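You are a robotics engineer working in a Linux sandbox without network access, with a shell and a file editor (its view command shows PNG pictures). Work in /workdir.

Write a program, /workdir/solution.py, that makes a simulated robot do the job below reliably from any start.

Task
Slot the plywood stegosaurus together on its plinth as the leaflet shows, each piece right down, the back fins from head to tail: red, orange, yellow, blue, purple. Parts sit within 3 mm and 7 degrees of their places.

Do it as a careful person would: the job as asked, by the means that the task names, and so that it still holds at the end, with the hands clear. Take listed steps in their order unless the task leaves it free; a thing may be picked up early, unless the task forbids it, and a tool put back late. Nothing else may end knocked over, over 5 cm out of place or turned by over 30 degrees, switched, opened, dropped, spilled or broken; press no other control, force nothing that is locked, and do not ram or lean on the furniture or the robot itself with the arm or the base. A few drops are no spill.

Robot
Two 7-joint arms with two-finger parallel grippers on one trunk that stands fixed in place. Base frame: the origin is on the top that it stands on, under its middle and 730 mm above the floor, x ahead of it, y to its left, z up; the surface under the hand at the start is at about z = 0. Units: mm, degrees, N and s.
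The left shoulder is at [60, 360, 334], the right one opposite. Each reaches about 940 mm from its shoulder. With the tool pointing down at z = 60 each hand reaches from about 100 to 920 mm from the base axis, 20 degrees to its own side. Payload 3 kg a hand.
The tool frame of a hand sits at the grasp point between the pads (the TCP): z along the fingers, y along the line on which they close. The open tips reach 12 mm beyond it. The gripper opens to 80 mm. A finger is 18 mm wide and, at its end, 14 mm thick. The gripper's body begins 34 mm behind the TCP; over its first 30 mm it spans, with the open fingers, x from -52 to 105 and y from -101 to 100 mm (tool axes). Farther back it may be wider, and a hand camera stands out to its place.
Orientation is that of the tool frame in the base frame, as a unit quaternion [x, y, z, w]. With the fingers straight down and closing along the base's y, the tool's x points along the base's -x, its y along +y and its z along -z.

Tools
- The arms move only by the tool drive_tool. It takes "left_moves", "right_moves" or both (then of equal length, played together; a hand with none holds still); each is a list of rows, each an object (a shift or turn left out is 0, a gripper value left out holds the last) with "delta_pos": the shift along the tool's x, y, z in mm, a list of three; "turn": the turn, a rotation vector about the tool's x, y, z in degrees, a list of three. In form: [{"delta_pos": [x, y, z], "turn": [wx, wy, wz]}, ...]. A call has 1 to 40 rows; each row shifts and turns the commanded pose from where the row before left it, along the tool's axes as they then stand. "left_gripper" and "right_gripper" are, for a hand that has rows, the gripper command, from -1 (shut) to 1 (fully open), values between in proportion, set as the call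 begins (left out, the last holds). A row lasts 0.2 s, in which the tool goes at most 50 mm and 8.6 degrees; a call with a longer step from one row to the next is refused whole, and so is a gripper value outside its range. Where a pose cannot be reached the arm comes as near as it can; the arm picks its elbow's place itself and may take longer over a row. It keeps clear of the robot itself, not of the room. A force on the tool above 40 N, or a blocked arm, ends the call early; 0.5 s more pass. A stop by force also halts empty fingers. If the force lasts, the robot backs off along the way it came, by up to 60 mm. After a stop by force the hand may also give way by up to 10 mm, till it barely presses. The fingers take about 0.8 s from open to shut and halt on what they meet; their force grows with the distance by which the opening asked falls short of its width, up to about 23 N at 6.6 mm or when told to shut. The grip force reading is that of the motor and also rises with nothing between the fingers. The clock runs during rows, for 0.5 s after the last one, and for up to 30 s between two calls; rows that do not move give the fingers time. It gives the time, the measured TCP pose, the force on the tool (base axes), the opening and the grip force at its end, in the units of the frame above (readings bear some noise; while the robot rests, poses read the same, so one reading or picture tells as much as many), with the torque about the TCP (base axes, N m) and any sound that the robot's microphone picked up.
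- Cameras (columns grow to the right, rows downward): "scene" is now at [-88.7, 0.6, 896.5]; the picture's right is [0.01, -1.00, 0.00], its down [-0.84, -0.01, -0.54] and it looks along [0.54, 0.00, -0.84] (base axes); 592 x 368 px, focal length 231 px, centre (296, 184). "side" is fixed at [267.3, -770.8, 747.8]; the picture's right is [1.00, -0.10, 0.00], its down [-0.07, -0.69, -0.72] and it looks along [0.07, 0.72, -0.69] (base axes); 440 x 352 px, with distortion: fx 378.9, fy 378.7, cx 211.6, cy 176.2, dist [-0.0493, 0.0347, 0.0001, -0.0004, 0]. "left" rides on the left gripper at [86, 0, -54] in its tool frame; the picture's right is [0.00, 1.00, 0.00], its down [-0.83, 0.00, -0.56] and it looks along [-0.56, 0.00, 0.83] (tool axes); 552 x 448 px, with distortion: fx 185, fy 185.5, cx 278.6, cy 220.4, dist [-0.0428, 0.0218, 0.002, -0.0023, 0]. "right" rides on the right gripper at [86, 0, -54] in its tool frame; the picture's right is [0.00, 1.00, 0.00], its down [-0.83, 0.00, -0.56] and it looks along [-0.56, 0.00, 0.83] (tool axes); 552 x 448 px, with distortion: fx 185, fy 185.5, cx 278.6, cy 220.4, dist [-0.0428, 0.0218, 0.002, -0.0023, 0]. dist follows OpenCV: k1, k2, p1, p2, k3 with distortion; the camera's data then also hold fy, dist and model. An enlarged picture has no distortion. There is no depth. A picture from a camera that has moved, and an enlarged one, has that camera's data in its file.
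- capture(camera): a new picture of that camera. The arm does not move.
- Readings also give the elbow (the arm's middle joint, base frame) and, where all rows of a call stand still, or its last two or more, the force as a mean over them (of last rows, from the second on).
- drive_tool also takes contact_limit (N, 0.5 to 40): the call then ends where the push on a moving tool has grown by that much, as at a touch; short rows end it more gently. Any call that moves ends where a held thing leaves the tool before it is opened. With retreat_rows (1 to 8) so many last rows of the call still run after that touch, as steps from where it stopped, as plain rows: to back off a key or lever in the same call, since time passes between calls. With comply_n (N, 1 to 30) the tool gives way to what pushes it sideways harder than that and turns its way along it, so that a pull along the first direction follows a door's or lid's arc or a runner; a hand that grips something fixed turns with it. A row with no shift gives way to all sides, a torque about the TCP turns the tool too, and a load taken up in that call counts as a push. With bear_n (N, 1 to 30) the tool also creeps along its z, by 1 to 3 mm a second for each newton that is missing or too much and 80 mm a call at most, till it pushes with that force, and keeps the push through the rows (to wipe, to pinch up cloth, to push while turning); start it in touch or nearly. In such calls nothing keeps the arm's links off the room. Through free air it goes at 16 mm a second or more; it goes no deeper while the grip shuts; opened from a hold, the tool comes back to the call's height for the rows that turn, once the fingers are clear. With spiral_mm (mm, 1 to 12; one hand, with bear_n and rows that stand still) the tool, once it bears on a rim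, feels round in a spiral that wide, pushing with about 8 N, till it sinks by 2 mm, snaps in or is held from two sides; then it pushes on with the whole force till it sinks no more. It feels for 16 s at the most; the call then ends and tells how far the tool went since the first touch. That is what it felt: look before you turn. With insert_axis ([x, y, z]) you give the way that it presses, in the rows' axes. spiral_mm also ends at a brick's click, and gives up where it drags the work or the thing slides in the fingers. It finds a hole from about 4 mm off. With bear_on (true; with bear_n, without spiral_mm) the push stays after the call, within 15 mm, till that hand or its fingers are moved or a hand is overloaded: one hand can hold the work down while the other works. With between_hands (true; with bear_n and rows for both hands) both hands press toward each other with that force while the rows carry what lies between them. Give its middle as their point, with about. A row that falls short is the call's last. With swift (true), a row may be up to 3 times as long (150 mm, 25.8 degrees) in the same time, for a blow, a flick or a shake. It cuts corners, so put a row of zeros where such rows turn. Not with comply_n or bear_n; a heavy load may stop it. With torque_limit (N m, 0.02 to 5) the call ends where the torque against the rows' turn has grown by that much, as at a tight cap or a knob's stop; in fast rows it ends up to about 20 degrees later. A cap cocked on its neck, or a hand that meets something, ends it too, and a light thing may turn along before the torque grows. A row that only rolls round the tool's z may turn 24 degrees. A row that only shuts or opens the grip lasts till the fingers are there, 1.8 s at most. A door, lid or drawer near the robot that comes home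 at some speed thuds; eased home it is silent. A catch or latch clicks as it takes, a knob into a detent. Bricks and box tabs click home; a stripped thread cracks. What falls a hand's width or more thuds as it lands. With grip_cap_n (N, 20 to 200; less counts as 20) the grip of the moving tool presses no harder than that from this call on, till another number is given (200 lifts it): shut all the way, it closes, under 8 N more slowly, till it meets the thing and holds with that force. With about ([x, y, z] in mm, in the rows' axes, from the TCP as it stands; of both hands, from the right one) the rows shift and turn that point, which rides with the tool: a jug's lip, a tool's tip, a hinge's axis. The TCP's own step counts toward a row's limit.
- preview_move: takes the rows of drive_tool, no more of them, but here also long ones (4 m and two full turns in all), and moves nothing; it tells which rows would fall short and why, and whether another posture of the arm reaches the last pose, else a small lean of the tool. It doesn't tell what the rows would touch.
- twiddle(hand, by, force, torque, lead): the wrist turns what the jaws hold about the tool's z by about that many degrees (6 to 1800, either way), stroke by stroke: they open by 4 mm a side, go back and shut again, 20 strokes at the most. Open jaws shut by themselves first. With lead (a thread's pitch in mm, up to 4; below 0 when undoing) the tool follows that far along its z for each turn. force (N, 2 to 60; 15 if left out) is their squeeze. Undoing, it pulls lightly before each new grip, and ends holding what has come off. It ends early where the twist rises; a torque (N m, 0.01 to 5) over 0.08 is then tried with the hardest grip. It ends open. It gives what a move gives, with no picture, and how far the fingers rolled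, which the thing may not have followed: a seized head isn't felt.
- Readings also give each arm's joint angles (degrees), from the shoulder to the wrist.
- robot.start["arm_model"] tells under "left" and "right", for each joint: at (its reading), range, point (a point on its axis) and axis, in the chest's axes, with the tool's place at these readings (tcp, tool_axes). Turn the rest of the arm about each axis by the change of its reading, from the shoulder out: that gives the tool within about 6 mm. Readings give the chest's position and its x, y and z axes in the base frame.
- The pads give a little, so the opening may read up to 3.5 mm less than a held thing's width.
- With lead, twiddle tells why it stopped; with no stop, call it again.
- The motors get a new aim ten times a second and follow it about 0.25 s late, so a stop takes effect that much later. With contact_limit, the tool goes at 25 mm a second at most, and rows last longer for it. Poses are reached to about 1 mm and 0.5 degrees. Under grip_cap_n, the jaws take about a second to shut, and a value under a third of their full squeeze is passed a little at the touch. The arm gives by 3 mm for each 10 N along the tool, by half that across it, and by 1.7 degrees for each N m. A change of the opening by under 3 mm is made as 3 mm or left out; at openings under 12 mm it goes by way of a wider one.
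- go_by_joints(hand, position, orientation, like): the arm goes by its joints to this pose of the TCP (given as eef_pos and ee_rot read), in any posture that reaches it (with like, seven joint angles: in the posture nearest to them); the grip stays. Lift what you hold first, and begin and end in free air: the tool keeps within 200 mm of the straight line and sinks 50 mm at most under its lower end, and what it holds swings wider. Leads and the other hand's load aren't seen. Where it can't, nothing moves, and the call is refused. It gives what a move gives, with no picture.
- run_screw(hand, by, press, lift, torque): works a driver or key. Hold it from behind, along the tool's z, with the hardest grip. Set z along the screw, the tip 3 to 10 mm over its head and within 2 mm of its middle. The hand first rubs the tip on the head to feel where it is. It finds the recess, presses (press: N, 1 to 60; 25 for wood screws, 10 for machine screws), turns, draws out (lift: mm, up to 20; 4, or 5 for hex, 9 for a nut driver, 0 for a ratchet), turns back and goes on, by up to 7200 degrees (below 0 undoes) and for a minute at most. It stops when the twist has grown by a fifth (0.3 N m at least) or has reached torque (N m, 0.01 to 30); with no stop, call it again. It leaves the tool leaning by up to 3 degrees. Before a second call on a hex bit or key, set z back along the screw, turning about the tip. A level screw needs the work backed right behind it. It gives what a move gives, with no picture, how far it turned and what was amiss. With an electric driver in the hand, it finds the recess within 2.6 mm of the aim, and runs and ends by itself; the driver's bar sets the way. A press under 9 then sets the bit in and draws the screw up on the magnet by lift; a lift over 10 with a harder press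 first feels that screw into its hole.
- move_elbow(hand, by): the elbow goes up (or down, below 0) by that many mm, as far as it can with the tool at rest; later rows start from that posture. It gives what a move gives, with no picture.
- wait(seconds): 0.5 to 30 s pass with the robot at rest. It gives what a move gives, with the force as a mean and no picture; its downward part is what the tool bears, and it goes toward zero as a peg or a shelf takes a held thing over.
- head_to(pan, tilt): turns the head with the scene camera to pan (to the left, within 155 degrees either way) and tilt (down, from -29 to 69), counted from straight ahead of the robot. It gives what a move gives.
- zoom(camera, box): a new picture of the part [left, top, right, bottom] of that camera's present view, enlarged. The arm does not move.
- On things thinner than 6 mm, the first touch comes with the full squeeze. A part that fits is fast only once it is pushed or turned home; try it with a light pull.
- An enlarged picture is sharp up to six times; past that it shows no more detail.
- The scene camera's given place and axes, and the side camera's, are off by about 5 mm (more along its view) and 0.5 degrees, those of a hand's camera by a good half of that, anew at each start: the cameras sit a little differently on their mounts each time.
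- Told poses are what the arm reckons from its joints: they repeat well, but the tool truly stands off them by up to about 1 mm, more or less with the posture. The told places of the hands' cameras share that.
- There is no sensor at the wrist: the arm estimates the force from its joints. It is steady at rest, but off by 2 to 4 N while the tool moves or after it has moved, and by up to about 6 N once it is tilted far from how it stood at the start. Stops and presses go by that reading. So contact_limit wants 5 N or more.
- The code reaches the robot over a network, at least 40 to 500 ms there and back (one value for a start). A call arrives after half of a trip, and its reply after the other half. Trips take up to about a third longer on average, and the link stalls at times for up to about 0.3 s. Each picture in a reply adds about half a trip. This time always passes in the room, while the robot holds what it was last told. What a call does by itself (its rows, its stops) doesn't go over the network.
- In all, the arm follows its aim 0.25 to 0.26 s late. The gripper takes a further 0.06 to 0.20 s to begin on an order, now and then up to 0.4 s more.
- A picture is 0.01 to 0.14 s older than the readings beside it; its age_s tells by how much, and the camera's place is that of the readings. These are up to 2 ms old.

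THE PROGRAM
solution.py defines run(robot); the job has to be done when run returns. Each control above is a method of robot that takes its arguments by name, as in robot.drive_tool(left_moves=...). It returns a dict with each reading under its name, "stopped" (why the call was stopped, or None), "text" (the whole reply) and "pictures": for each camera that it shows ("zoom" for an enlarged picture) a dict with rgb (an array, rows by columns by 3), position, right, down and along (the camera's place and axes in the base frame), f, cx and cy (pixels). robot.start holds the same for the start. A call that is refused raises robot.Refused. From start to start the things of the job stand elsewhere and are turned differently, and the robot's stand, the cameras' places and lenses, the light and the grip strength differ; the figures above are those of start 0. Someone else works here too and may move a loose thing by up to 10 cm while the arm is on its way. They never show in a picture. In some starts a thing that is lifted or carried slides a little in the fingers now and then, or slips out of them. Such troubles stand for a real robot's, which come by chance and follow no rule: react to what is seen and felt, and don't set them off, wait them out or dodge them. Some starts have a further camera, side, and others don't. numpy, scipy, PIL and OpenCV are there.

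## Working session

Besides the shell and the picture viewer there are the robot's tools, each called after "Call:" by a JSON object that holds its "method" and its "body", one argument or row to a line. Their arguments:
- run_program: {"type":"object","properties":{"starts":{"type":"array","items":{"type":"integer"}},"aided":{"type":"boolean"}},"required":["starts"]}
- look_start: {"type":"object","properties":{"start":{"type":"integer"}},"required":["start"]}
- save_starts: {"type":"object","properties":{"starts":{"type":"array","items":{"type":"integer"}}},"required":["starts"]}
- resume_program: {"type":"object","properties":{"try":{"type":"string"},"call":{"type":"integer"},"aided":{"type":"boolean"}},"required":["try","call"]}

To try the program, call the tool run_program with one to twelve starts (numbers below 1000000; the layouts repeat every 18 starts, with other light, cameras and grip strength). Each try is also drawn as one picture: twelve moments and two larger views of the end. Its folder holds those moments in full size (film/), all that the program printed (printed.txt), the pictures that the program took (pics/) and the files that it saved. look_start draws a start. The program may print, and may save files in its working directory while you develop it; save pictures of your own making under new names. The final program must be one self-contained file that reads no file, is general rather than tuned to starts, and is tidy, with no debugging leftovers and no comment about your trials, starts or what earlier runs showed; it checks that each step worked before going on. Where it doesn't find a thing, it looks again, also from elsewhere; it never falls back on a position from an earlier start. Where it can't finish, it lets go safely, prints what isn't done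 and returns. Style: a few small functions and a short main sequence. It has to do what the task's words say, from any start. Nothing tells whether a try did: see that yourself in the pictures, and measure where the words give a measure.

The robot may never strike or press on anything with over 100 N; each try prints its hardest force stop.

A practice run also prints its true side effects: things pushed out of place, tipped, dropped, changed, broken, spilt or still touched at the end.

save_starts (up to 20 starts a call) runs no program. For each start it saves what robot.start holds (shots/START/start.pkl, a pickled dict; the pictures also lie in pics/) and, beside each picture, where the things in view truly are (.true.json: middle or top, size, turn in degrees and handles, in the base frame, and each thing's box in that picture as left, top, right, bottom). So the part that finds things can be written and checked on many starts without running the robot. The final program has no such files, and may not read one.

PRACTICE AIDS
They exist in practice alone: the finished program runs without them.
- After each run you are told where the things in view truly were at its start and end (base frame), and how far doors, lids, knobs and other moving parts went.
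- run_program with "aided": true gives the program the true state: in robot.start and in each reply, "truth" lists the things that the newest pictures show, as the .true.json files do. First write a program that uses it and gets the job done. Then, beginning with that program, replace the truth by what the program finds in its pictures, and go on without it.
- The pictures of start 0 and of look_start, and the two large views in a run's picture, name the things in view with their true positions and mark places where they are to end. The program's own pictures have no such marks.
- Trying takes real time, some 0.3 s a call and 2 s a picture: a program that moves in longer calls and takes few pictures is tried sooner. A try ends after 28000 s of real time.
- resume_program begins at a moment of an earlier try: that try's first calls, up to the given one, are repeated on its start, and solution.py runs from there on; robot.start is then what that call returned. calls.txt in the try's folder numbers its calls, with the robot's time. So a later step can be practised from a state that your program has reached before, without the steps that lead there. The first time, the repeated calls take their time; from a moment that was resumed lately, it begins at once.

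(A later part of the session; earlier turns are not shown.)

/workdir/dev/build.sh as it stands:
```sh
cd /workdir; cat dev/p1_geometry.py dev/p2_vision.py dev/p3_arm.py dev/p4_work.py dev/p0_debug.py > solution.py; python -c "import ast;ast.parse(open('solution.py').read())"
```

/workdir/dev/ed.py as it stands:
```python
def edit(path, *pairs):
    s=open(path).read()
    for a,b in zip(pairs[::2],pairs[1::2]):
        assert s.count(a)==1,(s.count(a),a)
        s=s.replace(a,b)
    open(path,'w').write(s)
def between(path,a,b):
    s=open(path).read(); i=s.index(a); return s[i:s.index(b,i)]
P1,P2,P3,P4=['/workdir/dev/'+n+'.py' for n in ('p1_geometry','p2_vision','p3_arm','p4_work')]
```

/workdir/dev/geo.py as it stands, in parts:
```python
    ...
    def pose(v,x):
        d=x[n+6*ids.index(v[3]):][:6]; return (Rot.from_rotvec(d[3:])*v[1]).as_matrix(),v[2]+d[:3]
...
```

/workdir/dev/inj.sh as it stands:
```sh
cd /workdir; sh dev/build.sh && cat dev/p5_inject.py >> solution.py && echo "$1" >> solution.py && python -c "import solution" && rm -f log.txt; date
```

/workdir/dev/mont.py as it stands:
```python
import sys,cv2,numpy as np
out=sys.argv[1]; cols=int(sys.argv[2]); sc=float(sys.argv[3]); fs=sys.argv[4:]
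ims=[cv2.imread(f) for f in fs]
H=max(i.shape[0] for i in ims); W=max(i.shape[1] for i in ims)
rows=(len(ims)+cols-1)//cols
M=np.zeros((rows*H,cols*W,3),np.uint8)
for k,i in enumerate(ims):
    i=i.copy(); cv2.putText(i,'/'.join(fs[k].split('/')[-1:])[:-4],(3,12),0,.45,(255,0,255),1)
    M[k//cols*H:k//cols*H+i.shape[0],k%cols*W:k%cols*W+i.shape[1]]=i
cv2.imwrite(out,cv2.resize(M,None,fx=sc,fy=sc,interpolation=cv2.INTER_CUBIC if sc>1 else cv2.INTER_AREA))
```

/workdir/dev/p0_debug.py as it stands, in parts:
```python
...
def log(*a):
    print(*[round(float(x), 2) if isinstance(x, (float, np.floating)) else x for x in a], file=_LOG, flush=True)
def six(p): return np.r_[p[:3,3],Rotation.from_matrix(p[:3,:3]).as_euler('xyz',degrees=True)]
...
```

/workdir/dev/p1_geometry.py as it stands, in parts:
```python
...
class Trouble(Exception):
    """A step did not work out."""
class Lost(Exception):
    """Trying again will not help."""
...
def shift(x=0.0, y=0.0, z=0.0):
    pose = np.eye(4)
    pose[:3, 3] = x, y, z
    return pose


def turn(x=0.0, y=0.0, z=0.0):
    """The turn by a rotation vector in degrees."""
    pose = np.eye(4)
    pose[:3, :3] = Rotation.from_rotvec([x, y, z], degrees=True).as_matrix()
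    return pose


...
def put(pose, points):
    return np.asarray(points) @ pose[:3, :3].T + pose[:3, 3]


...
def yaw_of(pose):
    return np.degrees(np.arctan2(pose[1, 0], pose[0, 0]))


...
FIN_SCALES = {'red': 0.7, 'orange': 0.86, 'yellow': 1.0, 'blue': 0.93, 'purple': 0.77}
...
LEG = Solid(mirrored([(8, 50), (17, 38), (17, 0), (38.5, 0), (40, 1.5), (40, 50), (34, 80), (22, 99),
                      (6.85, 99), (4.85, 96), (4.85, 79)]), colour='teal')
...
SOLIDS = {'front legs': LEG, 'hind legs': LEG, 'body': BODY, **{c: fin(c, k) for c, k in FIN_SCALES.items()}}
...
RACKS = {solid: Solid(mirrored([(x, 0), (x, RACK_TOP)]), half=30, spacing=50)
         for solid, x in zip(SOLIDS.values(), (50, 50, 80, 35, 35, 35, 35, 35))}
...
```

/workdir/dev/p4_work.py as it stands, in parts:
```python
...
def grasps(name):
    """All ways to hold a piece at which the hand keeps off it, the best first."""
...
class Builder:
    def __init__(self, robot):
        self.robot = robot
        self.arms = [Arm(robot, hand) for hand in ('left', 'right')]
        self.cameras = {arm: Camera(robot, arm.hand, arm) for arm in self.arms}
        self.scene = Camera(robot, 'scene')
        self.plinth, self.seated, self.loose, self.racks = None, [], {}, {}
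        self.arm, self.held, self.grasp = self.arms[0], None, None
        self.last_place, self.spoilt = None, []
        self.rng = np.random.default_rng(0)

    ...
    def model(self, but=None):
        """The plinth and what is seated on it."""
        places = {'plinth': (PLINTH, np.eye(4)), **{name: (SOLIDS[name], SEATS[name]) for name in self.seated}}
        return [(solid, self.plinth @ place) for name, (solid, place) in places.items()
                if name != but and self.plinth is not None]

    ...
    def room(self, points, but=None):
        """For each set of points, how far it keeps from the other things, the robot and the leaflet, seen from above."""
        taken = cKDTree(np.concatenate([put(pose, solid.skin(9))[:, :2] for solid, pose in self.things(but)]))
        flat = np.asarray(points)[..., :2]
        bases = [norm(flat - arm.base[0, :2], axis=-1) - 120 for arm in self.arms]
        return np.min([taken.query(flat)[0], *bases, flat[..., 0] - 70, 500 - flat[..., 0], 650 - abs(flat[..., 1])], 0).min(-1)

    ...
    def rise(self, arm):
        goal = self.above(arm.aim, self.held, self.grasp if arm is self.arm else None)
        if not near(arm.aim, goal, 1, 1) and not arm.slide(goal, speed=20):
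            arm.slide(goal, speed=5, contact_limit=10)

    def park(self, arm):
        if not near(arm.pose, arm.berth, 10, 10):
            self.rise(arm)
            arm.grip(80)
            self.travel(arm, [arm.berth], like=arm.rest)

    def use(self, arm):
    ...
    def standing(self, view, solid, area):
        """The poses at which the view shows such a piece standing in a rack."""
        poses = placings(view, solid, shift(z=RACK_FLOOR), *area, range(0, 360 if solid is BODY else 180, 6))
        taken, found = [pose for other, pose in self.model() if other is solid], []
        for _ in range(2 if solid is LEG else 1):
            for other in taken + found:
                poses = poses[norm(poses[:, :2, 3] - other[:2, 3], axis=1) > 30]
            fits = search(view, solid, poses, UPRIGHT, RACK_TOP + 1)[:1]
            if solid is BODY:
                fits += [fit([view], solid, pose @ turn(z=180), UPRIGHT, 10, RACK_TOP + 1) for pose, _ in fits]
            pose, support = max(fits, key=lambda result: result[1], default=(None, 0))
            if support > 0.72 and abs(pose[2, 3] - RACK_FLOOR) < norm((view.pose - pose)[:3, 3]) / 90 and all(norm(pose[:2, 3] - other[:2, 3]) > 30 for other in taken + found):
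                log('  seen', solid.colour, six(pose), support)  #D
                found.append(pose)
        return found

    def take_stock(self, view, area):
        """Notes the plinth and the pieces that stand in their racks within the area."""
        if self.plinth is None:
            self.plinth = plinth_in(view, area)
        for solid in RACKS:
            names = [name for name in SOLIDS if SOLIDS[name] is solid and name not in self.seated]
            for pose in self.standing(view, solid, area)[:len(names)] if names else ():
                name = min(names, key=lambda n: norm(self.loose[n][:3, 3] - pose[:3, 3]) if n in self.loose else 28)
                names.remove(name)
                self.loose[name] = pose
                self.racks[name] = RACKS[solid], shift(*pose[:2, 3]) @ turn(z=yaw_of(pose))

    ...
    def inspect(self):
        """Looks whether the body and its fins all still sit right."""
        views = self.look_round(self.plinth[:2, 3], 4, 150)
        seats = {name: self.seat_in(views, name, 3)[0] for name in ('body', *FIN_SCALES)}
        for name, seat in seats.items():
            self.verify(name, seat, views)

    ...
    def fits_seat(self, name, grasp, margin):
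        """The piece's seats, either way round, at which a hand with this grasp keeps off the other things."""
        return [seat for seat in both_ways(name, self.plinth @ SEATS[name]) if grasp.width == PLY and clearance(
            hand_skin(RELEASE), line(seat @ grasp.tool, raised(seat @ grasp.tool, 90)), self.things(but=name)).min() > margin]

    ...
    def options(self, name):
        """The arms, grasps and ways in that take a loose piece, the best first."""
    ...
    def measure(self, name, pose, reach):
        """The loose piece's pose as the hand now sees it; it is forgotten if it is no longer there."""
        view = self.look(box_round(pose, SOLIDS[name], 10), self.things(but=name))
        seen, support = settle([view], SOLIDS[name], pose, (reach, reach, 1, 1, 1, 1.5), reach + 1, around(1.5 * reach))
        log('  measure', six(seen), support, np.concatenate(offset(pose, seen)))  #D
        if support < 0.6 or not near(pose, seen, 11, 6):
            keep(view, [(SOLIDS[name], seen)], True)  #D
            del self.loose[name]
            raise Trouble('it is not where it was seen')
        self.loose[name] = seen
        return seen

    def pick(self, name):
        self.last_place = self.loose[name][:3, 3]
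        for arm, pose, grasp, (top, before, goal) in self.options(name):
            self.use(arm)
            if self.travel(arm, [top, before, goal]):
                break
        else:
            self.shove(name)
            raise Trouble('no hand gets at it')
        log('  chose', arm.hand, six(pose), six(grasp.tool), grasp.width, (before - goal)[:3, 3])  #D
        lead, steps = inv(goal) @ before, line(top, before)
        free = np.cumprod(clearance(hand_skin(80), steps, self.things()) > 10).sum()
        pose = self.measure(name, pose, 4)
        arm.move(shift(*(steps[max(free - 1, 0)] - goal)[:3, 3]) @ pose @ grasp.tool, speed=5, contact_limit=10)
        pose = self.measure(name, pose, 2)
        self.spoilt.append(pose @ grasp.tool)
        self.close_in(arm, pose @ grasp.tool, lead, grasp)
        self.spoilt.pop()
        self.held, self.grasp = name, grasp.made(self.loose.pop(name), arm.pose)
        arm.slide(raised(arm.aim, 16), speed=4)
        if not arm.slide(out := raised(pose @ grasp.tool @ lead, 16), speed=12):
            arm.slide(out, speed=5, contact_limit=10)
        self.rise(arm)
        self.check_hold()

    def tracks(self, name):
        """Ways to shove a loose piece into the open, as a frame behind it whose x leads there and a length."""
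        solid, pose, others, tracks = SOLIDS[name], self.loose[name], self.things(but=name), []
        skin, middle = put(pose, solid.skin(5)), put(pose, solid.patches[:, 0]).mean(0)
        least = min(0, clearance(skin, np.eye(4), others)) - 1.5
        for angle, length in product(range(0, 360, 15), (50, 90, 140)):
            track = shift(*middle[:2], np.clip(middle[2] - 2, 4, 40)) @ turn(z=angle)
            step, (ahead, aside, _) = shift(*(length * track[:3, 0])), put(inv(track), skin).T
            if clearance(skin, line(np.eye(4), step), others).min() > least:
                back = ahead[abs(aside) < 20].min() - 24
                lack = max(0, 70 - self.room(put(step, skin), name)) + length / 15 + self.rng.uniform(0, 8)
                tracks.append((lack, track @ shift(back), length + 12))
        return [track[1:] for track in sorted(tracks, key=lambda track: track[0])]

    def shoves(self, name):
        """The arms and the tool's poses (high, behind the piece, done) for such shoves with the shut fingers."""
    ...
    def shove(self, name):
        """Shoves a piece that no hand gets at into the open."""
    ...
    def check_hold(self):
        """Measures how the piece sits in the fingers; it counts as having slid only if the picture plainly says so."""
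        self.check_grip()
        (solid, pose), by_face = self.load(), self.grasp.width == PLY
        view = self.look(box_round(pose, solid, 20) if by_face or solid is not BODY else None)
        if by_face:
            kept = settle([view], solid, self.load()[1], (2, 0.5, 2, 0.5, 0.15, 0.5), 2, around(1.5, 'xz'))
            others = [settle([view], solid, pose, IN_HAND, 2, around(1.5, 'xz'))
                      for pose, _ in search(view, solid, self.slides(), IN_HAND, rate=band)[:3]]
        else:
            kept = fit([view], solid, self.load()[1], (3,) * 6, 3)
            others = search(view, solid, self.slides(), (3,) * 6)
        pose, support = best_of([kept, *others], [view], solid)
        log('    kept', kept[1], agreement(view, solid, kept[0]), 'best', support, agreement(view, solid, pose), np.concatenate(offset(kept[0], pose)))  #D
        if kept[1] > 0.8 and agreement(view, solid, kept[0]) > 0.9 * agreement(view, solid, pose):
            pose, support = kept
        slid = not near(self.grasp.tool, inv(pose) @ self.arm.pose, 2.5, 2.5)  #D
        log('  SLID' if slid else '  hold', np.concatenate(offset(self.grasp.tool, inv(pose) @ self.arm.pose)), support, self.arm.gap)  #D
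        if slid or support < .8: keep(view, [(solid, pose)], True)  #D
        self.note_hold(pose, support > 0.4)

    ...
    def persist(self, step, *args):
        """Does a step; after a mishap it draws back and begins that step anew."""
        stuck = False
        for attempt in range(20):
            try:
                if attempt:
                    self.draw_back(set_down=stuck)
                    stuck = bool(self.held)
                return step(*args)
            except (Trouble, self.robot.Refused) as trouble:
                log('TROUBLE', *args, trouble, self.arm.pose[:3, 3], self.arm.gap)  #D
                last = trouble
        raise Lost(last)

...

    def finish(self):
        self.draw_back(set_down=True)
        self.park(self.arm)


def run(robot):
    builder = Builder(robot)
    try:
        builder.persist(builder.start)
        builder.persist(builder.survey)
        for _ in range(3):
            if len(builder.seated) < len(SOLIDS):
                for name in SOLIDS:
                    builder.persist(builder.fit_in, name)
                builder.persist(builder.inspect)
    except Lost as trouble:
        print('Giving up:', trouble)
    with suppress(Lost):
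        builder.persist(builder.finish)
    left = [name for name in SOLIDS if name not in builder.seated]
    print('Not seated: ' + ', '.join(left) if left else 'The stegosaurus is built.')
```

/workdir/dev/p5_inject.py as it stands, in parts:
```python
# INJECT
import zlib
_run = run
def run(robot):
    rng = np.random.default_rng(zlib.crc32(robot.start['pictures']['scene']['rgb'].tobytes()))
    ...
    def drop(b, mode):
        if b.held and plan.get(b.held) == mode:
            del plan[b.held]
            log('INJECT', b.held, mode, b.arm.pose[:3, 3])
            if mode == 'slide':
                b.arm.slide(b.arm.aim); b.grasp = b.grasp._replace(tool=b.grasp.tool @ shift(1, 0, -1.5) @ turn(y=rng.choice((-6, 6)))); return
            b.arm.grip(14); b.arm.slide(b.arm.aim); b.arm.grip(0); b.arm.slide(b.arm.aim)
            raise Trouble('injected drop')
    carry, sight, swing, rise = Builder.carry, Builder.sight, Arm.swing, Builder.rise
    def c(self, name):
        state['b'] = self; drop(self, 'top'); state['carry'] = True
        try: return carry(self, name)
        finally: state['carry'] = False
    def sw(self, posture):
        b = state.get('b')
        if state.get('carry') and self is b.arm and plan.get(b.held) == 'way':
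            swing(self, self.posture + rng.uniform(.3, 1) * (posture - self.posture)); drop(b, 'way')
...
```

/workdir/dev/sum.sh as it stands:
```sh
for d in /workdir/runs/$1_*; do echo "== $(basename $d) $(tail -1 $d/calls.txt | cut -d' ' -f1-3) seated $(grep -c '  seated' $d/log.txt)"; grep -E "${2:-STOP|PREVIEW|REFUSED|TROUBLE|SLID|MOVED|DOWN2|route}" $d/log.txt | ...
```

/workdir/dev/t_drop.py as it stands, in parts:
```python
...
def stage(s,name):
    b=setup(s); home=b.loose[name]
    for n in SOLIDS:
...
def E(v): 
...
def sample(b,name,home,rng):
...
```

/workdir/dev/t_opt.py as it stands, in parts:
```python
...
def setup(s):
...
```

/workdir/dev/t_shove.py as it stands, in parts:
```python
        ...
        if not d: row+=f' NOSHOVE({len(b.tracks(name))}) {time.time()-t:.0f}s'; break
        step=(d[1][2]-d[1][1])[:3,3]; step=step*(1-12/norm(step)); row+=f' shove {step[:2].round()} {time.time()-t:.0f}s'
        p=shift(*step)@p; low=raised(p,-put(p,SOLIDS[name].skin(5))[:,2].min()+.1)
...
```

```bash
cd /workdir && awk '/INJECT yellow/{f=1} f' runs/029_start209/log.txt | awk '/PASSES/{f=1} f' | grep -B1 '(k' | cut -c1-90 | head -30; awk '/does not go into/{f=1} f' runs/029_start209/log.txt | grep -v '(k' | cut -c1-120 | sed -n 17,50p
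```

```text
  taker sees [-2.07 -0.17  0.21 -0.25  0.57  0.02] 0.83
      (k21)
  taker sees [-0.09 -0.14 -0.15 -0.04 -0.07  0.02] 0.85
      (k22)
--
  hold [-0.37  0.01  0.87 -0.03  1.46  0.07] 0.57 9.0
      (k23)
--
  SLID [-1.15 -0.06  2.04  0.07  2.92  0.12] 0.57 9.0
      (k24)
--
  FACE [ 0.07  1.16 -2.32  0.41 -4.48  0.13] 0.79
      (k25)
--
  SLID [ 2.8  -1.08 -2.38 -0.38 -3.1  -0.18] 0.57 9.0
      (k26)
--
  SLID [-2.43 -0.08  4.49 -0.1   6.34  0.03] 0.57 9.0
      (k27)
--
  hold [-0.09 -0.01  0.14  0.01 -0.01  0.02] 0.57 9.0
      (k28)
--
  hold [-0.08  0.04  0.12 -0.04 -0.01 -0.  ] 0.57 9.0
      (k29)
--
  hold [-0.07 -0.02  0.04 -0.01 -0.04 -0.07] 0.57 9.0
      (k30)
--
  hold [ 0.04  0.01 -0.03  0.02 -0.04  0.01] 0.57 9.0
  down 14.04 [-2.8 -2.9  2.1]
  DOWN2 12.44 [-2.9 -2.2 -0.2]
    kept 0.58 107.85 best 0.56 107.87 [-0.9   0.02  0.14  0.03  0.9   0.03]
  hold [-0.86 -0.02  1.41 -0.02  0.98 -0.05] 0.56 9.0
  seat [289.82   0.33   0.66  -0.04   0.2  -89.88] 0.99
  down 0.41 [-1.5 -2.8  2.9]
  seated yellow 0.9
  sits yellow [ 0.42  0.3  -0.07 -0.01 -0.03  0.01]
options blue 8 [(2.6, 'l', 9), (4.7, 'l', 9), (6.3, 'l', 9), (6.4, 'l', 9), (10.8, 'l', 9), (13.3, 'l', 9)]
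travel left [ 220.7  -226.57  272.8 ] cost 0.04 [ 24.  22.  55. 109. -21.  59. -85.]
  chose left [ 202.77 -228.71   11.71   -0.1     0.07    6.57] [ 18.   0.  40. 180.   0.   0.] 9 [ 0.  0. 45.]
  measure [ 202.95 -229.22   12.25    0.01    0.02    6.57] 0.97 [ 0.11 -0.52  0.54  0.11 -0.05  0.  ]
  measure [ 203.67 -229.47   12.72    0.07   -0.11    6.55] 1.0 [ 0.7  -0.33  0.47  0.06 -0.13 -0.02]
  gripped 9.0 9 [-0.5 -1.4  1.7] [-0.11  0.23  1.35  0.17 -0.21 -0.21]
    kept 1.0 79.31 best 1.0 79.31 [ 0. -0.  0. -0. -0.  0.]
  hold [-0.02  0.01 -0.07  0.06  0.1   0.18] 1.0 9.0
travel left [307.27 -42.3  271.65] cost 0.0 [  27.  -10.   31.  138.    6.   51. -126.]
    kept 0.98 78.14 best 0.98 78.76 [ 0.04 -0.    0.27  0.    0.31 -0.01]
  hold [-0.15  0.01  0.12  0.    0.09  0.03] 0.98 9.0
  seat [288.89   0.01   0.78  -0.09   0.09 -89.79] 0.81
    kept 0.96 79.84 best 0.96 81.51 [ 0.07 -0.01  0.18 -0.01  0.18  0.01]
  hold [-0.06 -0.01  0.04  0.01  0.06 -0.  ] 0.96 9.0
  seat [288.63  -0.14   0.69  -0.19   0.1  -89.79] 0.96
  down 0.09 [ 0.8 -1.4 -0.1]
  seated blue 1.0
  sits blue [-0.09 -0.07  0.3  -0.01 -0.23  0.27]
options purple 13 [(3.0, 'r', 9), (4.0, 'r', 9), (6.3, 'l', 9), (16.0, 'l', 9), (27.5, 'l', 9), (29.0, 'r', 9)]
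travel left [330. 620. 340.] cost 0.0 [-44. -31.  -0. 148.  -0.  63. -44.]
travel right [ 239.64 -357.42  277.8 ] cost 0.22 [-24. -25.  28. 153.   3. 104. -12.]
  chose right [ 217.34 -359.48   11.89    0.49    0.5     6.28] [ 22.   0.  45. 180. -55. 180.] 9 [ 0.  0. 45.]
  measure [ 218.74 -360.74   12.31   -0.04   -0.09    6.39] 0.99 [ 1.25 -1.4   0.45 -0.53 -0.58  0.11]
  measure [ 218.37 -360.92   12.74   -0.     -0.19    6.43] 1.0 [-0.39 -0.14  0.43  0.03 -0.1   0.04]
  gripped 8.5 9 [-1.  -0.1  0.4] [ 0.38  0.43  0.39 -0.02 -0.09  0.09]
INJECT purple lift [ 238.6 -357.2  181.5]
```

```bash
cd /workdir && python dev/mont.py pics/m.png 4 0.8 runs/029_start209/k0{23,25,26,27}.jpg
```

```text
(no output)
```

View /workdir/pics/m.png

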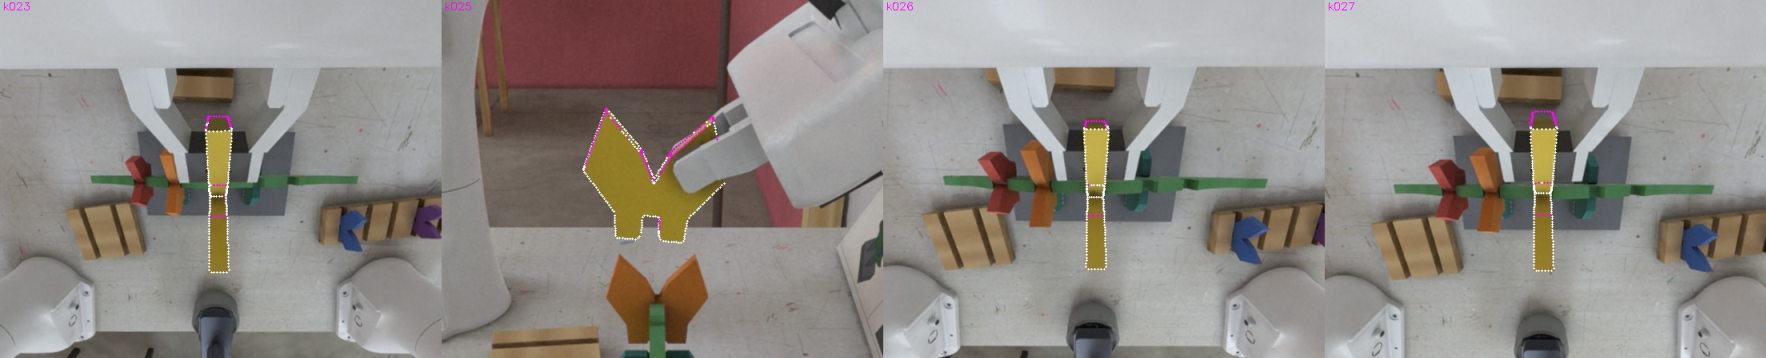

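```bash
cd /workdir && cat > /tmp/e.py <<'E'
exec(open('dev/ed.py').read())
edit(P4, "if kept[1] > 0.8 and agreement", "if kept[1] > min(0.8, support - 0.1) and agreement",
"""                self.racks[name] = RACKS[solid], shift(*pose[:2, 3]) @ turn(z=yaw_of(pose))""",
"""                if name not in self.lifted:
                    self.racks[name] = RACKS[solid], shift(*pose[:2, 3]) @ turn(z=yaw_of(pose))""",
"self.last_place, self.spoilt = None, []", "self.last_place, self.spoilt, self.lifted = None, [], set()",
"        self.spoilt.pop()\n", "        self.spoilt.pop()\n        self.lifted.add(name)\n",
"""product(range(0, 360, 15), (50, 90, 140)):""", """product(range(0, 360, 15), (30, 60, 120)):""",
"""                back = ahead[abs(aside) < 20].min() - 24
                lack = max(0, 70 - self.room(put(step, skin), name)) + length / 15 + self.rng.uniform(0, 8)
                tracks.append((lack, track @ shift(back), length + 12))
""", """                lack = max(0, 70 - self.room(put(step, skin), name)) + length / 15
                tracks += [(lack + abs(off) + self.rng.uniform(0, 12), track @ shift(ahead[abs(aside - off) < 15].min() - 20, off), length + 8)
                           for off in (0, -18, 18, -36, 36) if aside.min() < off < aside.max()]
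""")
E
python /tmp/e.py && cat > dev/t_case.py <<'E'
exec(open('/workdir/dev/t_drop.py').read().split("if __name__=='__main__':\n    for seed")[0])
b,home=stage(206%18,'blue'); b.loose['blue']=E([283.03,-90.96,4.8,90,0,49.1]); t=time.time()
print(len(b.options('blue')),len(b.tracks('blue')))
for arm,(top,start,end) in islice(b.shoves('blue'),4): print(arm.hand,six(start),(end-start)[:2,3],time.time()-t)
print(time.time()-t)
E
sed -i 's/1-12\/norm/1-8\/norm/' dev/t_shove.py
python dev/t_case.py & timeout 550 python dev/t_shove.py 14 43 51 68 78 87 99 115 126; wait
```

```text
0 43
2.115293264389038
14 2 blue flat30 [336. -36.] shove [-26. -15.] 2s -> [] NOSHOVE(74) 7s
43 9 red flat0 [ 196. -283.] NOSHOVE(111) 18s
51 6 red up24 [ 223. -364.] NOSHOVE(80) 21s
68 8 orange flat0 [ 178. -248.] shove [ 21. -21.] 8s -> [] NOSHOVE(158) 100s
78 13 blue flat30 [256. -52.] shove [26. 15.] 3s -> [] NOSHOVE(153) 12s
87 11 purple flat30 [333.   2.] NOSHOVE(101) 18s
99 17 red flat0 [ 209. -172.] shove [ 21. -21.] 12s -> [(89.7, 'r', 39)]
115 11 red up24 [ 202. -303.] NOSHOVE(75) 10s
126 5 blue flat30 [231. 136.] shove [21. 21.] 4s -> [] shove [21. 21.] 44s -> [] shove [  8. -29.] 35s -> []
```

```bash
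cd /workdir && cat > /tmp/e.py <<'E'
exec(open('dev/ed.py').read())
edit(P4, """            self.shove(name)
            raise Trouble('no hand gets at it')
""", """            self.shove(name)
            raise Trouble('it had to be shoved into the open')
""",
"""                self.rise(arm)
                break
        del self.loose[name]
""", """                del self.loose[name]
                return self.rise(arm)
        raise Lost('no hand gets at it')
""",
"for name in ('body', *FIN_SCALES)}", "for name in self.seated if SOLIDS[name] is not LEG}",
"""    def finish(self):""", '''    def build(self):
        """Seats the pieces in turn; a fin that cannot be had for now is left till the others are out of the way."""
        for name in SOLIDS:
            try:
                self.persist(self.fit_in, name)
            except Lost as trouble:
                if name not in FIN_SCALES:
                    raise
                print(f'The {name} fin has to wait: {trouble}')
                self.persist(self.finish)
        self.persist(self.inspect)

    def finish(self):''',
"""                for name in SOLIDS:
                    builder.persist(builder.fit_in, name)
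                builder.persist(builder.inspect)
""", """                builder.build()
""", "for attempt in range(20):", "for attempt in range(14):")
E
python /tmp/e.py && cat > dev/t_late.py <<'E'
exec(open('/workdir/dev/t_drop.py').read().split("if __name__=='__main__':\n    for seed")[0])
for seed in map(int,sys.argv[1:]):
    rng=np.random.default_rng(seed); s=int(rng.integers(18)); name=list(SOLIDS)[seed%8]
    b,home=stage(s,name); p,kind=sample(b,name,home,rng); b.loose={name:p}; b.seated=[n for n in SOLIDS if n!=name]
    L=[]; log=lambda *a: L.append(a); t=time.time(); o=b.options(name)
    print(seed,s,name.split()[0],kind,put(p,SOLIDS[name].middle)[:2].round(),L[-1][3][:1] or ('NONE',bool(next(b.shoves(name),None))),round(time.time()-t),flush=True)
for name in FIN_SCALES:
    b=setup(0); b.loose={name:b.loose[name]}; b.seated=[n for n in SOLIDS if n!=name]
    print(name,[(int(g.dislike),len(b.fits_seat(name,g,1.5))) for g in grasps(name)[:24]])
E
python dev/t_late.py 43 51 68 99 115 67 107
```

```text
43 9 red flat0 [ 196. -283.] [(115.2, 'l', 52)] 2
51 6 red up24 [ 223. -364.] [(11.1, 'r', 9)] 16
68 8 orange flat0 [ 178. -248.] [(42.6, 'l', 61)] 18
99 17 red flat0 [ 209. -172.] [(45.0, 'l', 52)] 2
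115 11 red up24 [ 202. -303.] [(2.1, 'l', 9)] 5
67 14 red flat0 [ 178. -280.] [(82.7, 'l', 52)] 12
107 1 red flat0 [ 197. -310.] [(61.8, 'l', 52)] 15
red [(0, 0), (1, 0), (1, 0), (1, 0), (1, 0), (2, 2), (2, 0), (2, 0), (2, 0), (2, 0), (2, 0), (2, 0), (2, 0), (3, 0), (3, 0), (3, 0), (3, 2), (3, 0), (3, 2), (3, 2), (4, 0), (4, 0), (4, 0), (4, 0)]
orange [(0, 2), (1, 2), (1, 2), (1, 2), (1, 2), (2, 2), (2, 0), (2, 0), (2, 0), (2, 0), (2, 2), (2, 2), (2, 2), (3, 2), (3, 2), (3, 2), (3, 2), (3, 2), (3, 2), (3, 2), (4, 2), (4, 2), (4, 2), (4, 2)]
yellow [(0, 2), (1, 2), (1, 2), (1, 2), (1, 2), (2, 2), (2, 0), (2, 0), (2, 0), (2, 0), (2, 2), (2, 2), (3, 2), (3, 2), (3, 2), (3, 2), (3, 2), (3, 2), (3, 2), (4, 2), (4, 2), (4, 2), (4, 0), (4, 0)]
blue [(0, 2), (1, 2), (1, 2), (1, 2), (1, 2), (2, 2), (2, 0), (2, 0), (2, 0), (2, 0), (2, 2), (2, 2), (2, 2), (3, 2), (3, 2), (3, 2), (3, 2), (3, 2), (3, 2), (3, 2), (4, 2), (4, 2), (4, 2), (4, 2)]
purple [(0, 0), (1, 0), (1, 0), (1, 0), (1, 0), (2, 2), (2, 0), (2, 0), (2, 0), (2, 0), (2, 0), (2, 0), (2, 0), (3, 0), (3, 0), (3, 0), (3, 2), (3, 0), (3, 2), (3, 2), (4, 0), (4, 0), (4, 0), (4, 0)]
```

```bash
cd /workdir && cat > /tmp/e.py <<'E'
exec(open('dev/ed.py').read())
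edit('dev/p5_inject.py', "    Builder.carry, Builder.sight", """    options, shoved = Builder.options, set()
    defer = {n for n in FIN_SCALES if rng.random() < DEFER}
    def o(self, name):
        if name in defer:
            defer.remove(name); log('INJECT defer', name); raise Lost('deferred')
        if name in self.lifted and name not in shoved and self.loose[name][2, 2] < .9 and rng.random() < SHOVE:
            shoved.add(name); log('INJECT shove', name); return []
        return options(self, name)
    Builder.options = o
    Builder.carry, Builder.sight""", "import zlib\n", "import zlib\nDEFER = SHOVE = FACE = 0\n")
E
python /tmp/e.py; sh dev/inj.sh "MODES=['top','top','way']; CHANCE={'*':.6}; SHOVE=.7; DEFER=.25"
```

```text
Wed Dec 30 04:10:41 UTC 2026
```

Call:
{"method": "run_program", "body": {
  "starts": [210,211,212,204],
  "aided": true
}}

```text
start 210: the program ran to its end; ended at 2581 s after 1844 calls; force stops 0; side effects: none; picture: runs/030_start210/film.png
truly, at the start (base frame, mm): leg piece middle [211.0, 261.0, 62.0], turned -33.0 degrees; leg piece middle [181.0, 214.0, 62.0], turned -33.0 degrees; stegosaurus body middle [432.0, -30.0, 57.0], turned -99.0 degrees; red back fin middle [233.0, -292.0, 38.0], turned -8.0 degrees; orange back fin middle [214.0, -422.0, 42.0], turned -8.0 degrees; yellow back fin middle [226.0, -335.0, 46.0], turned -8.0 degrees; blue back fin middle [239.0, -248.0, 44.0], turned -8.0 degrees; purple back fin middle [220.0, -379.0, 40.0], turned -8.0 degrees; stegosaurus leaflet middle [595.0, 187.0, 133.0], turned -90.0 degrees; fin rack middle [226.0, -335.0, 12.0], turned -98.0 degrees; body rack middle [433.0, -27.0, 12.0], turned -9.0 degrees; slate plinth middle [290.0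, -50.0, 15.0], turned -90.0 degrees
truly, at the end (base frame, mm): leg piece middle [290.0, -100.0, 66.0], turned 0.0 degrees; leg piece middle [290.0, 0.0, 66.0], turned 0.0 degrees; stegosaurus body middle [290.0, -52.0, 120.0], turned -90.0 degrees; red back fin middle [456.0, -321.0, 26.0], turned -7.0 degrees; orange back fin middle [290.0, -8.0, 159.0], turned 0.0 degrees; yellow back fin middle [290.0, -50.0, 169.0], turned 0.0 degrees; blue back fin middle [291.0, -92.0, 161.0], turned -180.0 degrees; purple back fin middle [291.0, -134.0, 138.0], turned 0.0 degrees; letter p type block middle [340.0, -830.0, 12.0], turned -90.0 degrees; letter o type block middle [240.0, -830.0, 12.0], turned -90.0 degrees; star type block middle [140.0, -830.0, 12.0], turned -90.0 degrees; letter d type block middle [340.0, -905.0, 12.0], turned -90.0 degrees; star type block middle [240.0, -905.0, 12.0], turned -90.0 degrees; fin rack middle [227.0, -335.0, 12.0], turned -98.0 degrees
LOST front legs [277.  46. 222.]
The red fin has to wait: deferred
LOST orange [ 234. -425.  240.]
The yellow fin has to wait: deferred
LOST purple [ 240. -381.  262.]
LOST red [ 311. -302.  269.]
The red fin has to wait: it is not where it was seen
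LOST yellow [ 248. -338.  268.]
The red fin has to wait: it is not where it was seen
Not seated: red

start 211: the program ran to its end; ended at 1406 s after 959 calls; force stops 0; side effects: none; picture: runs/030_start211/film.png
truly, at the start (base frame, mm): leg piece middle [364.0, 347.0, 62.0], turned 6.0 degrees; leg piece middle [370.0, 291.0, 62.0], turned 6.0 degrees; stegosaurus body middle [472.0, 4.0, 57.0], turned -102.0 degrees; red back fin middle [318.0, -193.0, 38.0], turned 0.0 degrees; orange back fin middle [319.0, -325.0, 42.0], turned 0.0 degrees; yellow back fin middle [319.0, -237.0, 46.0], turned 0.0 degrees; blue back fin middle [318.0, -149.0, 44.0], turned 0.0 degrees; purple back fin middle [319.0, -281.0, 40.0], turned 0.0 degrees; stegosaurus leaflet middle [594.0, 416.0, 133.0], turned -91.0 degrees; body rack middle [473.0, 6.0, 12.0], turned -12.0 degrees; fin rack middle [319.0, -237.0, 12.0], turned -90.0 degrees
truly, at the end (base frame, mm): leg piece middle [291.0, 100.0, 66.0], turned 0.0 degrees; leg piece middle [290.0, 0.0, 66.0], turned 0.0 degrees; stegosaurus body middle [290.0, 47.0, 120.0], turned -91.0 degrees; red back fin middle [291.0, 134.0, 136.0], turned -1.0 degrees; orange back fin middle [291.0, 92.0, 159.0], turned -1.0 degrees; yellow back fin middle [290.0, 50.0, 169.0], turned -1.0 degrees; blue back fin middle [289.0, 8.0, 161.0], turned 179.0 degrees; purple back fin middle [289.0, -34.0, 138.0], turned 0.0 degrees; letter p type block middle [340.0, -730.0, 12.0], turned -90.0 degrees; letter o type block middle [240.0, -730.0, 12.0], turned -90.0 degrees; letter d type block middle [340.0, -805.0, 12.0], turned -90.0 degrees; star type block middle [240.0, -805.0, 12.0], turned -90.0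 degrees; star type block middle [140.0, -730.0, 12.0], turned -90.0 degrees; stegosaurus leaflet middle [594.0, 416.0, 133.0], turned -91.0 degrees; letter n type block middle [340.0, -880.0, 12.0], turned -90.0 degrees; letter t type block middle [140.0, -805.0, 12.0], turned -90.0 degrees
LOST front legs [348. 317. 228.]
LOST hind legs [348. 208. 235.]
The orange fin has to wait: deferred
LOST blue [316.  -5. 278.]
LOST purple [ 340. -284.  280.]
The stegosaurus is built.

start 212: the program ran to its end; ended at 1242 s after 844 calls; force stops 0; side effects: none; picture: runs/030_start212/film.png
truly, at the start (base frame, mm): leg piece middle [213.0, 215.0, 62.0], turned 23.0 degrees; leg piece middle [235.0, 163.0, 62.0], turned 23.0 degrees; stegosaurus body middle [402.0, -75.0, 57.0], turned -91.0 degrees; red back fin middle [278.0, -332.0, 38.0], turned 6.0 degrees; orange back fin middle [292.0, -464.0, 42.0], turned 6.0 degrees; yellow back fin middle [283.0, -376.0, 46.0], turned 6.0 degrees; blue back fin middle [273.0, -289.0, 44.0], turned 6.0 degrees; purple back fin middle [288.0, -420.0, 40.0], turned 6.0 degrees; body rack middle [402.0, -73.0, 12.0], turned -1.0 degrees; fin rack middle [283.0, -376.0, 12.0], turned -84.0 degrees; stegosaurus leaflet middle [572.0, 282.0, 133.0], turned -92.0 degrees; slate plinth middle [290.0, -50.0, 15.0], turned -90.0 degrees
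truly, at the end (base frame, mm): leg piece middle [290.0, -100.0, 66.0], turned 0.0 degrees; leg piece middle [290.0, 0.0, 66.0], turned 0.0 degrees; stegosaurus body middle [290.0, -53.0, 120.0], turned -90.0 degrees; red back fin middle [290.0, 34.0, 136.0], turned -180.0 degrees; orange back fin middle [290.0, -8.0, 159.0], turned 0.0 degrees; yellow back fin middle [290.0, -50.0, 169.0], turned 0.0 degrees; blue back fin middle [289.0, -92.0, 161.0], turned 0.0 degrees; purple back fin middle [289.0, -134.0, 138.0], turned 0.0 degrees; letter p type block middle [340.0, -830.0, 12.0], turned -90.0 degrees; letter o type block middle [240.0, -830.0, 12.0], turned -90.0 degrees; fin rack middle [283.0, -378.0, 12.0], turned -84.0 degrees; star type block middle [140.0, -830.0, 12.0], turned -90.0 degrees; letter d type block middle [340.0, -905.0, 12.0], turned -90.0 degrees; star type block middle [240.0, -905.0, 12.0], turned -90.0 degrees
LOST red [ 321. -286.  239.]
The blue fin has to wait: deferred
LOST purple [ 311. -418.  280.]
LOST blue [ 307. -242.  285.]
The stegosaurus is built.

start 204: the program ran to its end; ended at 1440 s after 871 calls; force stops 0; side effects: none; picture: runs/030_start204/film.png
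truly, at the start (base frame, mm): leg piece middle [309.0, 113.0, 62.0], turned 10.0 degrees; leg piece middle [319.0, 58.0, 62.0], turned 10.0 degrees; stegosaurus body middle [409.0, -97.0, 57.0], turned -90.0 degrees; red back fin middle [216.0, -433.0, 38.0], turned -18.0 degrees; orange back fin middle [176.0, -559.0, 42.0], turned -18.0 degrees; yellow back fin middle [203.0, -475.0, 46.0], turned -18.0 degrees; blue back fin middle [229.0, -391.0, 44.0], turned -18.0 degrees; purple back fin middle [189.0, -517.0, 40.0], turned -18.0 degrees; stegosaurus leaflet middle [594.0, 84.0, 133.0], turned -93.0 degrees; star type block middle [140.0, -930.0, 12.0], turned -90.0 degrees; body rack middle [409.0, -94.0, 12.0], turned 0.0 degrees; letter o type block middle [240.0, -930.0, 12.0], turned -90.0 degrees; letter t type block middle [140.0, -1005.0, 12.0], turned -90.0 degrees; star type block middle [240.0, -1005.0, 12.0], turned -90.0 degrees; leg rack middle [314.0, 86.0, 12.0], turned -80.0 degrees; slate plinth middle [290.0, -150.0, 15.0], turned -90.0 degrees
truly, at the end (base frame, mm): leg piece middle [289.0, -200.0, 66.0], turned 0.0 degrees; leg piece middle [290.0, -100.0, 66.0], turned 0.0 degrees; stegosaurus body middle [290.0, -153.0, 120.0], turned -90.0 degrees; red back fin middle [290.0, -66.0, 136.0], turned 0.0 degrees; orange back fin middle [290.0, -108.0, 159.0], turned 0.0 degrees; yellow back fin middle [289.0, -150.0, 169.0], turned 0.0 degrees; blue back fin middle [290.0, -192.0, 161.0], turned 180.0 degrees; purple back fin middle [289.0, -234.0, 138.0], turned 0.0 degrees; fin rack middle [202.0, -476.0, 12.0], turned -108.0 degrees
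LOST red [ 236. -440.  238.]
LOST orange [ 196. -566.  240.]
The yellow fin has to wait: deferred
LOST blue [ 250. -399.  265.]
LOST yellow [ 222. -482.  269.]
The stegosaurus is built.
```

```bash
cd /workdir; sh dev/sum.sh 030 'INJECT|STOP|TROUBLE|route|SHOVE|shoved|TUMBLE|PASSES|SET DOWN|AMISS' 150 | grep -v 'injected drop'
```

```text
== 030_start204 870 1439.8 s seated 19
INJECT red top [ 235.9 -439.6  237.9]
INJECT orange top [ 195.6 -565.7  240.2]
INJECT defer yellow
INJECT blue top [ 249.4 -398.7  264.6]
  TUMBLE [ 336.31 -394.35    6.49  -90.83    0.61  -12.32] [ 343.13 -363.12    6.03] 0.96
INJECT shove blue
SHOVE blue right [ 342.72 -312.69   17.07 -180.    -38.    120.  ] [   0. -128.]
  shoved [ 1.08 60.29 -0.57] [ 0.8 -2.   0.3]
TROUBLE blue it had to be shoved into the open [ 344.3 -380.3  234.4] 0.0
  TUMBLE [ 336.01 -436.49    5.99   90.32   -0.61  177.9 ] [ 337.18 -404.54    5.81] 0.95
PASSES blue [0.0, 0.0, 1.0, 1.0, 1.5] [0.2, 0.2, 0.4, 0.4, 0.4, 0.4]
INJECT yellow top [ 222.5 -482.3  269.4]
== 030_start210 1840 2580.6 s seated 21
INJECT front legs way [276.7  45.3 222. ]
  TUMBLE [351.81  46.03  93.83 169.67 -41.17   0.56] [383.95  37.47  57.17] 0.98
INJECT shove front legs
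SHOVE front legs left [366.51   8.14  53.03 180.   -38.    30.  ] [  0. 128.]
  shoved [-0.51 -9.54 -0.63] [-1.2 -0.2  0.4]
TROUBLE front legs it had to be shoved into the open [366.2 127.2 157.4] 0.0
  TUMBLE [ 369.92  139.18    5.15  -90.05    0.06 -149.65] [394.94  96.46   5.1 ] 0.95
PASSES front legs [0.5, 1.5, 2.0, 2.0, 2.0] [0.9, 0.9, 1.2, 1.3, 1.3, 1.3]
INJECT defer red
    STOP right stopped in row 7 (right hand): the held thing left the tool; the commanded pose is now the measured one [ 233.8 -423.9  240.6] 0.0 [-1.
TROUBLE orange it slipped out of the fingers [ 233.8 -425.   240.5] 0.0
  TUMBLE [ 303.42 -462.16    5.58   89.99    0.19  132.98] [ 325.43 -441.65    5.58] 0.92
PASSES orange [0.0, 1.5, 1.5, 1.5, 2.0] [0.1, 0.2, 0.2, 0.3, 0.3, 0.3]
INJECT defer yellow
INJECT purple top [ 240.1 -381.4  262.6]
  TUMBLE [ 388.93 -403.13   18.97    0.13  -71.8    -8.09] [ 362.89 -399.5    27.61] 1.0
INJECT shove purple
SHOVE purple right [ 356.24 -430.17   37.07 -180.    -20.   -105.  ] [ 9.84 36.71]
  shoved [-2.68 -8.23 -0.47] [ 0.3  0.4 -0.7]
TROUBLE purple it had to be shoved into the open [ 362.9 -401.9  235.1] 0.0
  TUMBLE [ 392.62 -379.51    4.9    90.12   -0.28 -116.26] [ 367.8  -367.26    4.84] 0.97
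PASSES purple [1.5, 1.5, 2.0, 2.0, 3.0] [1.6, 1.6, 1.7, 1.7, 1.7, 1.7]
INJECT red top [ 310.9 -302.   268.9]
TROUBLE red it is not where it was seen [ 430.  -320.   263.9] 79.4
TROUBLE red it is not where it was seen [ 427.6 -321.9  265.2] 79.4
TROUBLE red it is not where it was seen [ 427.7 -320.9  264.8] 79.4
TROUBLE red it is not where it was seen [ 427.  -322.2  266.1] 79.4
TROUBLE red it is not where it was seen [ 427.3 -320.7  265.1] 79.4
TROUBLE red it is not where it was seen [ 427.1 -320.7  265.8] 79.4
TROUBLE red it is not where it was seen [ 427.1 -321.4  265.6] 79.4
TROUBLE red it is not where it was seen [ 426.9 -322.1  265.5] 79.4
TROUBLE red it is not where it was seen [ 427.4 -320.9  265.8] 79.4
TROUBLE red it is not where it was seen [ 427.3 -321.7  265. ] 79.4
TROUBLE red it is not where it was seen [ 427.  -321.6  265.3] 79.4
TROUBLE red it is not where it was seen [ 427.  -321.7  265.4] 79.4
TROUBLE red it is not where it was seen [ 427.3 -322.1  265.6] 79.4
INJECT yellow top [ 248.4 -338.3  267.8]
  TUMBLE [ 550.24 -296.2     4.83   89.82   -0.03   30.45] [ 567.39 -325.38    4.93] 0.93
INJECT shove yellow
SHOVE yellow right [ 534.35 -378.12   13.5   180.      0.   -165.  ] [ 9.84 36.71]
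  shoved [-2.28 -9.49 -0.3 ] [-1.3 -0.7 -0.6]
TROUBLE yellow it had to be shoved into the open [ 541.3 -351.2  232.1] 0.0
  TUMBLE [ 569.83 -276.14    4.43   90.04   -0.06   20.15] [ 581.49 -307.92    4.4 ] 0.96
PASSES yellow [27.0, 27.0, 27.0, 27.0, 54.0] [27.1, 27.2, 27.2, 27.3, 27.3, 27.3]
PASSES yellow [1.5, 1.5, 2.0, 2.0, 3.0] [1.7, 1.7, 1.9, 1.9, 1.9, 1.9]
TROUBLE red it is not where it was seen [ 428.4 -315.   279.7] 79.9
TROUBLE red it is not where it was seen [ 426.  -320.8  280.2] 79.9
TROUBLE red it is not where it was seen [ 425.9 -320.8  280.1] 79.9
TROUBLE red it is not where it was seen [ 426.3 -320.9  279.5] 79.9
TROUBLE red it is not where it was seen [ 425.6 -321.1  279.3] 79.9
TROUBLE red it is not where it was seen [ 426.3 -320.7  279.9] 79.9
TROUBLE red it is not where it was seen [ 426.2 -321.5  279.4] 79.9
TROUBLE red it is not where it was seen [ 426.  -321.4  279.7] 79.9
TROUBLE red it is not where it was seen [ 426.3 -321.3  279. ] 79.9
TROUBLE red it is not where it was seen [ 426.  -321.4  279.1] 79.9
TROUBLE red it is not where it was seen [ 425.5 -320.5  279.9] 79.9
TROUBLE red it is not where it was seen [ 425.5 -321.   279.9] 79.9
TROUBLE red it is not where it was seen [ 424.9 -321.1  279.5] 79.9
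TROUBLE red it is not where it was seen [ 425.7 -321.1  279.6] 79.9
== 030_start211 959 1405.7 s seated 19
INJECT front legs way [349.1 316.1 228.5]
  TUMBLE [348.96 317.43  25.13   0.08   0.24   6.36] [349.18 317.39  74.63] 0.87
PASSES front legs [2.0, 3.5] [2.2, 2.2, 2.6, 2.6, 2.6, 2.6]
INJECT hind legs way [347.4 208.  235.6]
  TUMBLE [360.7  179.29   6.32 -73.92  -0.86  11.14] [351.31 225.91  20.03] 0.94
INJECT shove hind legs
SHOVE hind legs left [ 415.24  224.29   27.01 -180.      0.    150.  ] [-38.   0.]
  shoved [ 9.86 -0.29  0.89] [-0.1 -1.4 -0.1]
TROUBLE hind legs it had to be shoved into the open [387.3 223.4 156.4] 0.0
  TUMBLE [ 326.06  176.42    5.9    73.11   -0.31 -174.08] [321.25 223.54  20.28] 0.97
PASSES hind legs [0.5, 1.5, 2.0, 2.0, 2.0] [0.8, 0.8, 1.2, 1.2, 1.2, 1.2]
INJECT defer orange
INJECT blue way [317.5  -5.1 278.4]
  TUMBLE [ 413.95 -101.66    5.77   90.06    0.16 -103.61] [382.87 -94.13   5.74] 0.96
INJECT shove blue
SHOVE blue right [ 383.65 -147.91   13.5   180.      0.   -150.  ] [ 0. 38.]
  shoved [  0.15 -10.39   1.2 ] [-0.7  1.3 -2.1]
TROUBLE blue it had to be shoved into the open [ 383.6 -120.8  244.4] 0.0
  TUMBLE [410.82 -75.28   5.49 -89.69  -0.32  74.11] [380.07 -66.53   5.67] 0.94
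PASSES blue [1.5, 1.5, 2.0, 2.0, 3.0] [1.7, 1.7, 1.8, 1.9, 1.9, 1.9]
INJECT purple top [ 339.8 -284.   280.5]
== 030_start212 844 1241.6 s seated 19
INJECT red way [ 320.8 -286.2  238.9]
  TUMBLE [ 313.78 -268.6     4.84  -89.79   -0.41  -86.01] [ 339.51 -266.81    4.94] 0.86
PASSES red [27.0, 27.0, 27.0, 27.0, 29.5] [27.1, 27.1, 27.2, 27.2, 27.2, 27.5]
PASSES red [1.5, 1.5, 2.0, 2.0, 3.0] [1.5, 1.5, 1.6, 1.6, 1.6, 1.6]
INJECT defer blue
INJECT purple top [ 311.2 -417.6  279.9]
  TUMBLE [ 301.19 -548.64    4.53  -90.03    0.66  173.76] [ 298.18 -576.15    4.51] 0.94
PASSES purple [2.0, 2.0, 3.0, 3.0, 3.5] [2.0, 2.0, 2.2, 2.2, 2.2, 2.2]
INJECT blue way [ 307.2 -241.8  284.8]
  TUMBLE [ 277.02 -245.57   17.93    0.47   65.12 -174.97] [ 248.11 -247.85   31.39] 0.99
```

```bash
cd /workdir && cat > /tmp/e.py <<'E'
exec(open('dev/ed.py').read())
edit(P4, "taken, found = [pose for other, pose in self.model() if other is solid], []", "taken, found = [pose for other, pose in self.model() + self.refuted if other is solid], []",
"self.last_place, self.spoilt, self.lifted = None, [], set()", "self.last_place, self.spoilt, self.refuted, self.lifted = None, [], [], set()",
"""            del self.loose[name]
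            raise Trouble('it is not where it was seen')""", """            self.refuted.append((SOLIDS[name], self.loose.pop(name)))
            raise Trouble('it is not where it was seen')""")
edit('dev/p5_inject.py', "    Builder.carry, Builder.sight", """    pick, moved = Builder.pick, set()
    def jolt(c):
        a = rng.uniform(0, 360); return shift(*c[:2]) @ turn(z=a) @ shift(rng.uniform(30, 100)) @ turn(z=-a + rng.uniform(-10, 10)) @ shift(*-c[:2])
    def p(self, name):
        if name not in moved and rng.random() < MOVE:
            group = [n for n in SOLIDS if (n in FIN_SCALES and name in FIN_SCALES) or SOLIDS[n] is SOLIDS[name]]
            j = jolt(self.loose[name][:3, 3]); log('INJECT move', name, (j @ self.loose[name] - self.loose[name])[:2, 3])
            for n in group:
                if n in self.loose: self.loose[n] = j @ self.loose[n]
                self.racks[n] = self.racks[n][0], j @ self.racks[n][1]
        moved.add(name)
        pick(self, name)
        if rng.random() < MOVEP:
            j = jolt(self.plinth[:3, 3]); log('INJECT plinth', (j @ self.plinth - self.plinth)[:2, 3]); self.plinth = j @ self.plinth
    Builder.pick = p
    Builder.carry, Builder.sight""", "DEFER = SHOVE", "MOVE = MOVEP = DEFER = SHOVE")
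E
python /tmp/e.py; sh dev/inj.sh "MODES=['top']; CHANCE={'*':0}; MOVE=.3; MOVEP=.15"
```

```text
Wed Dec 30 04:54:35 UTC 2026
```

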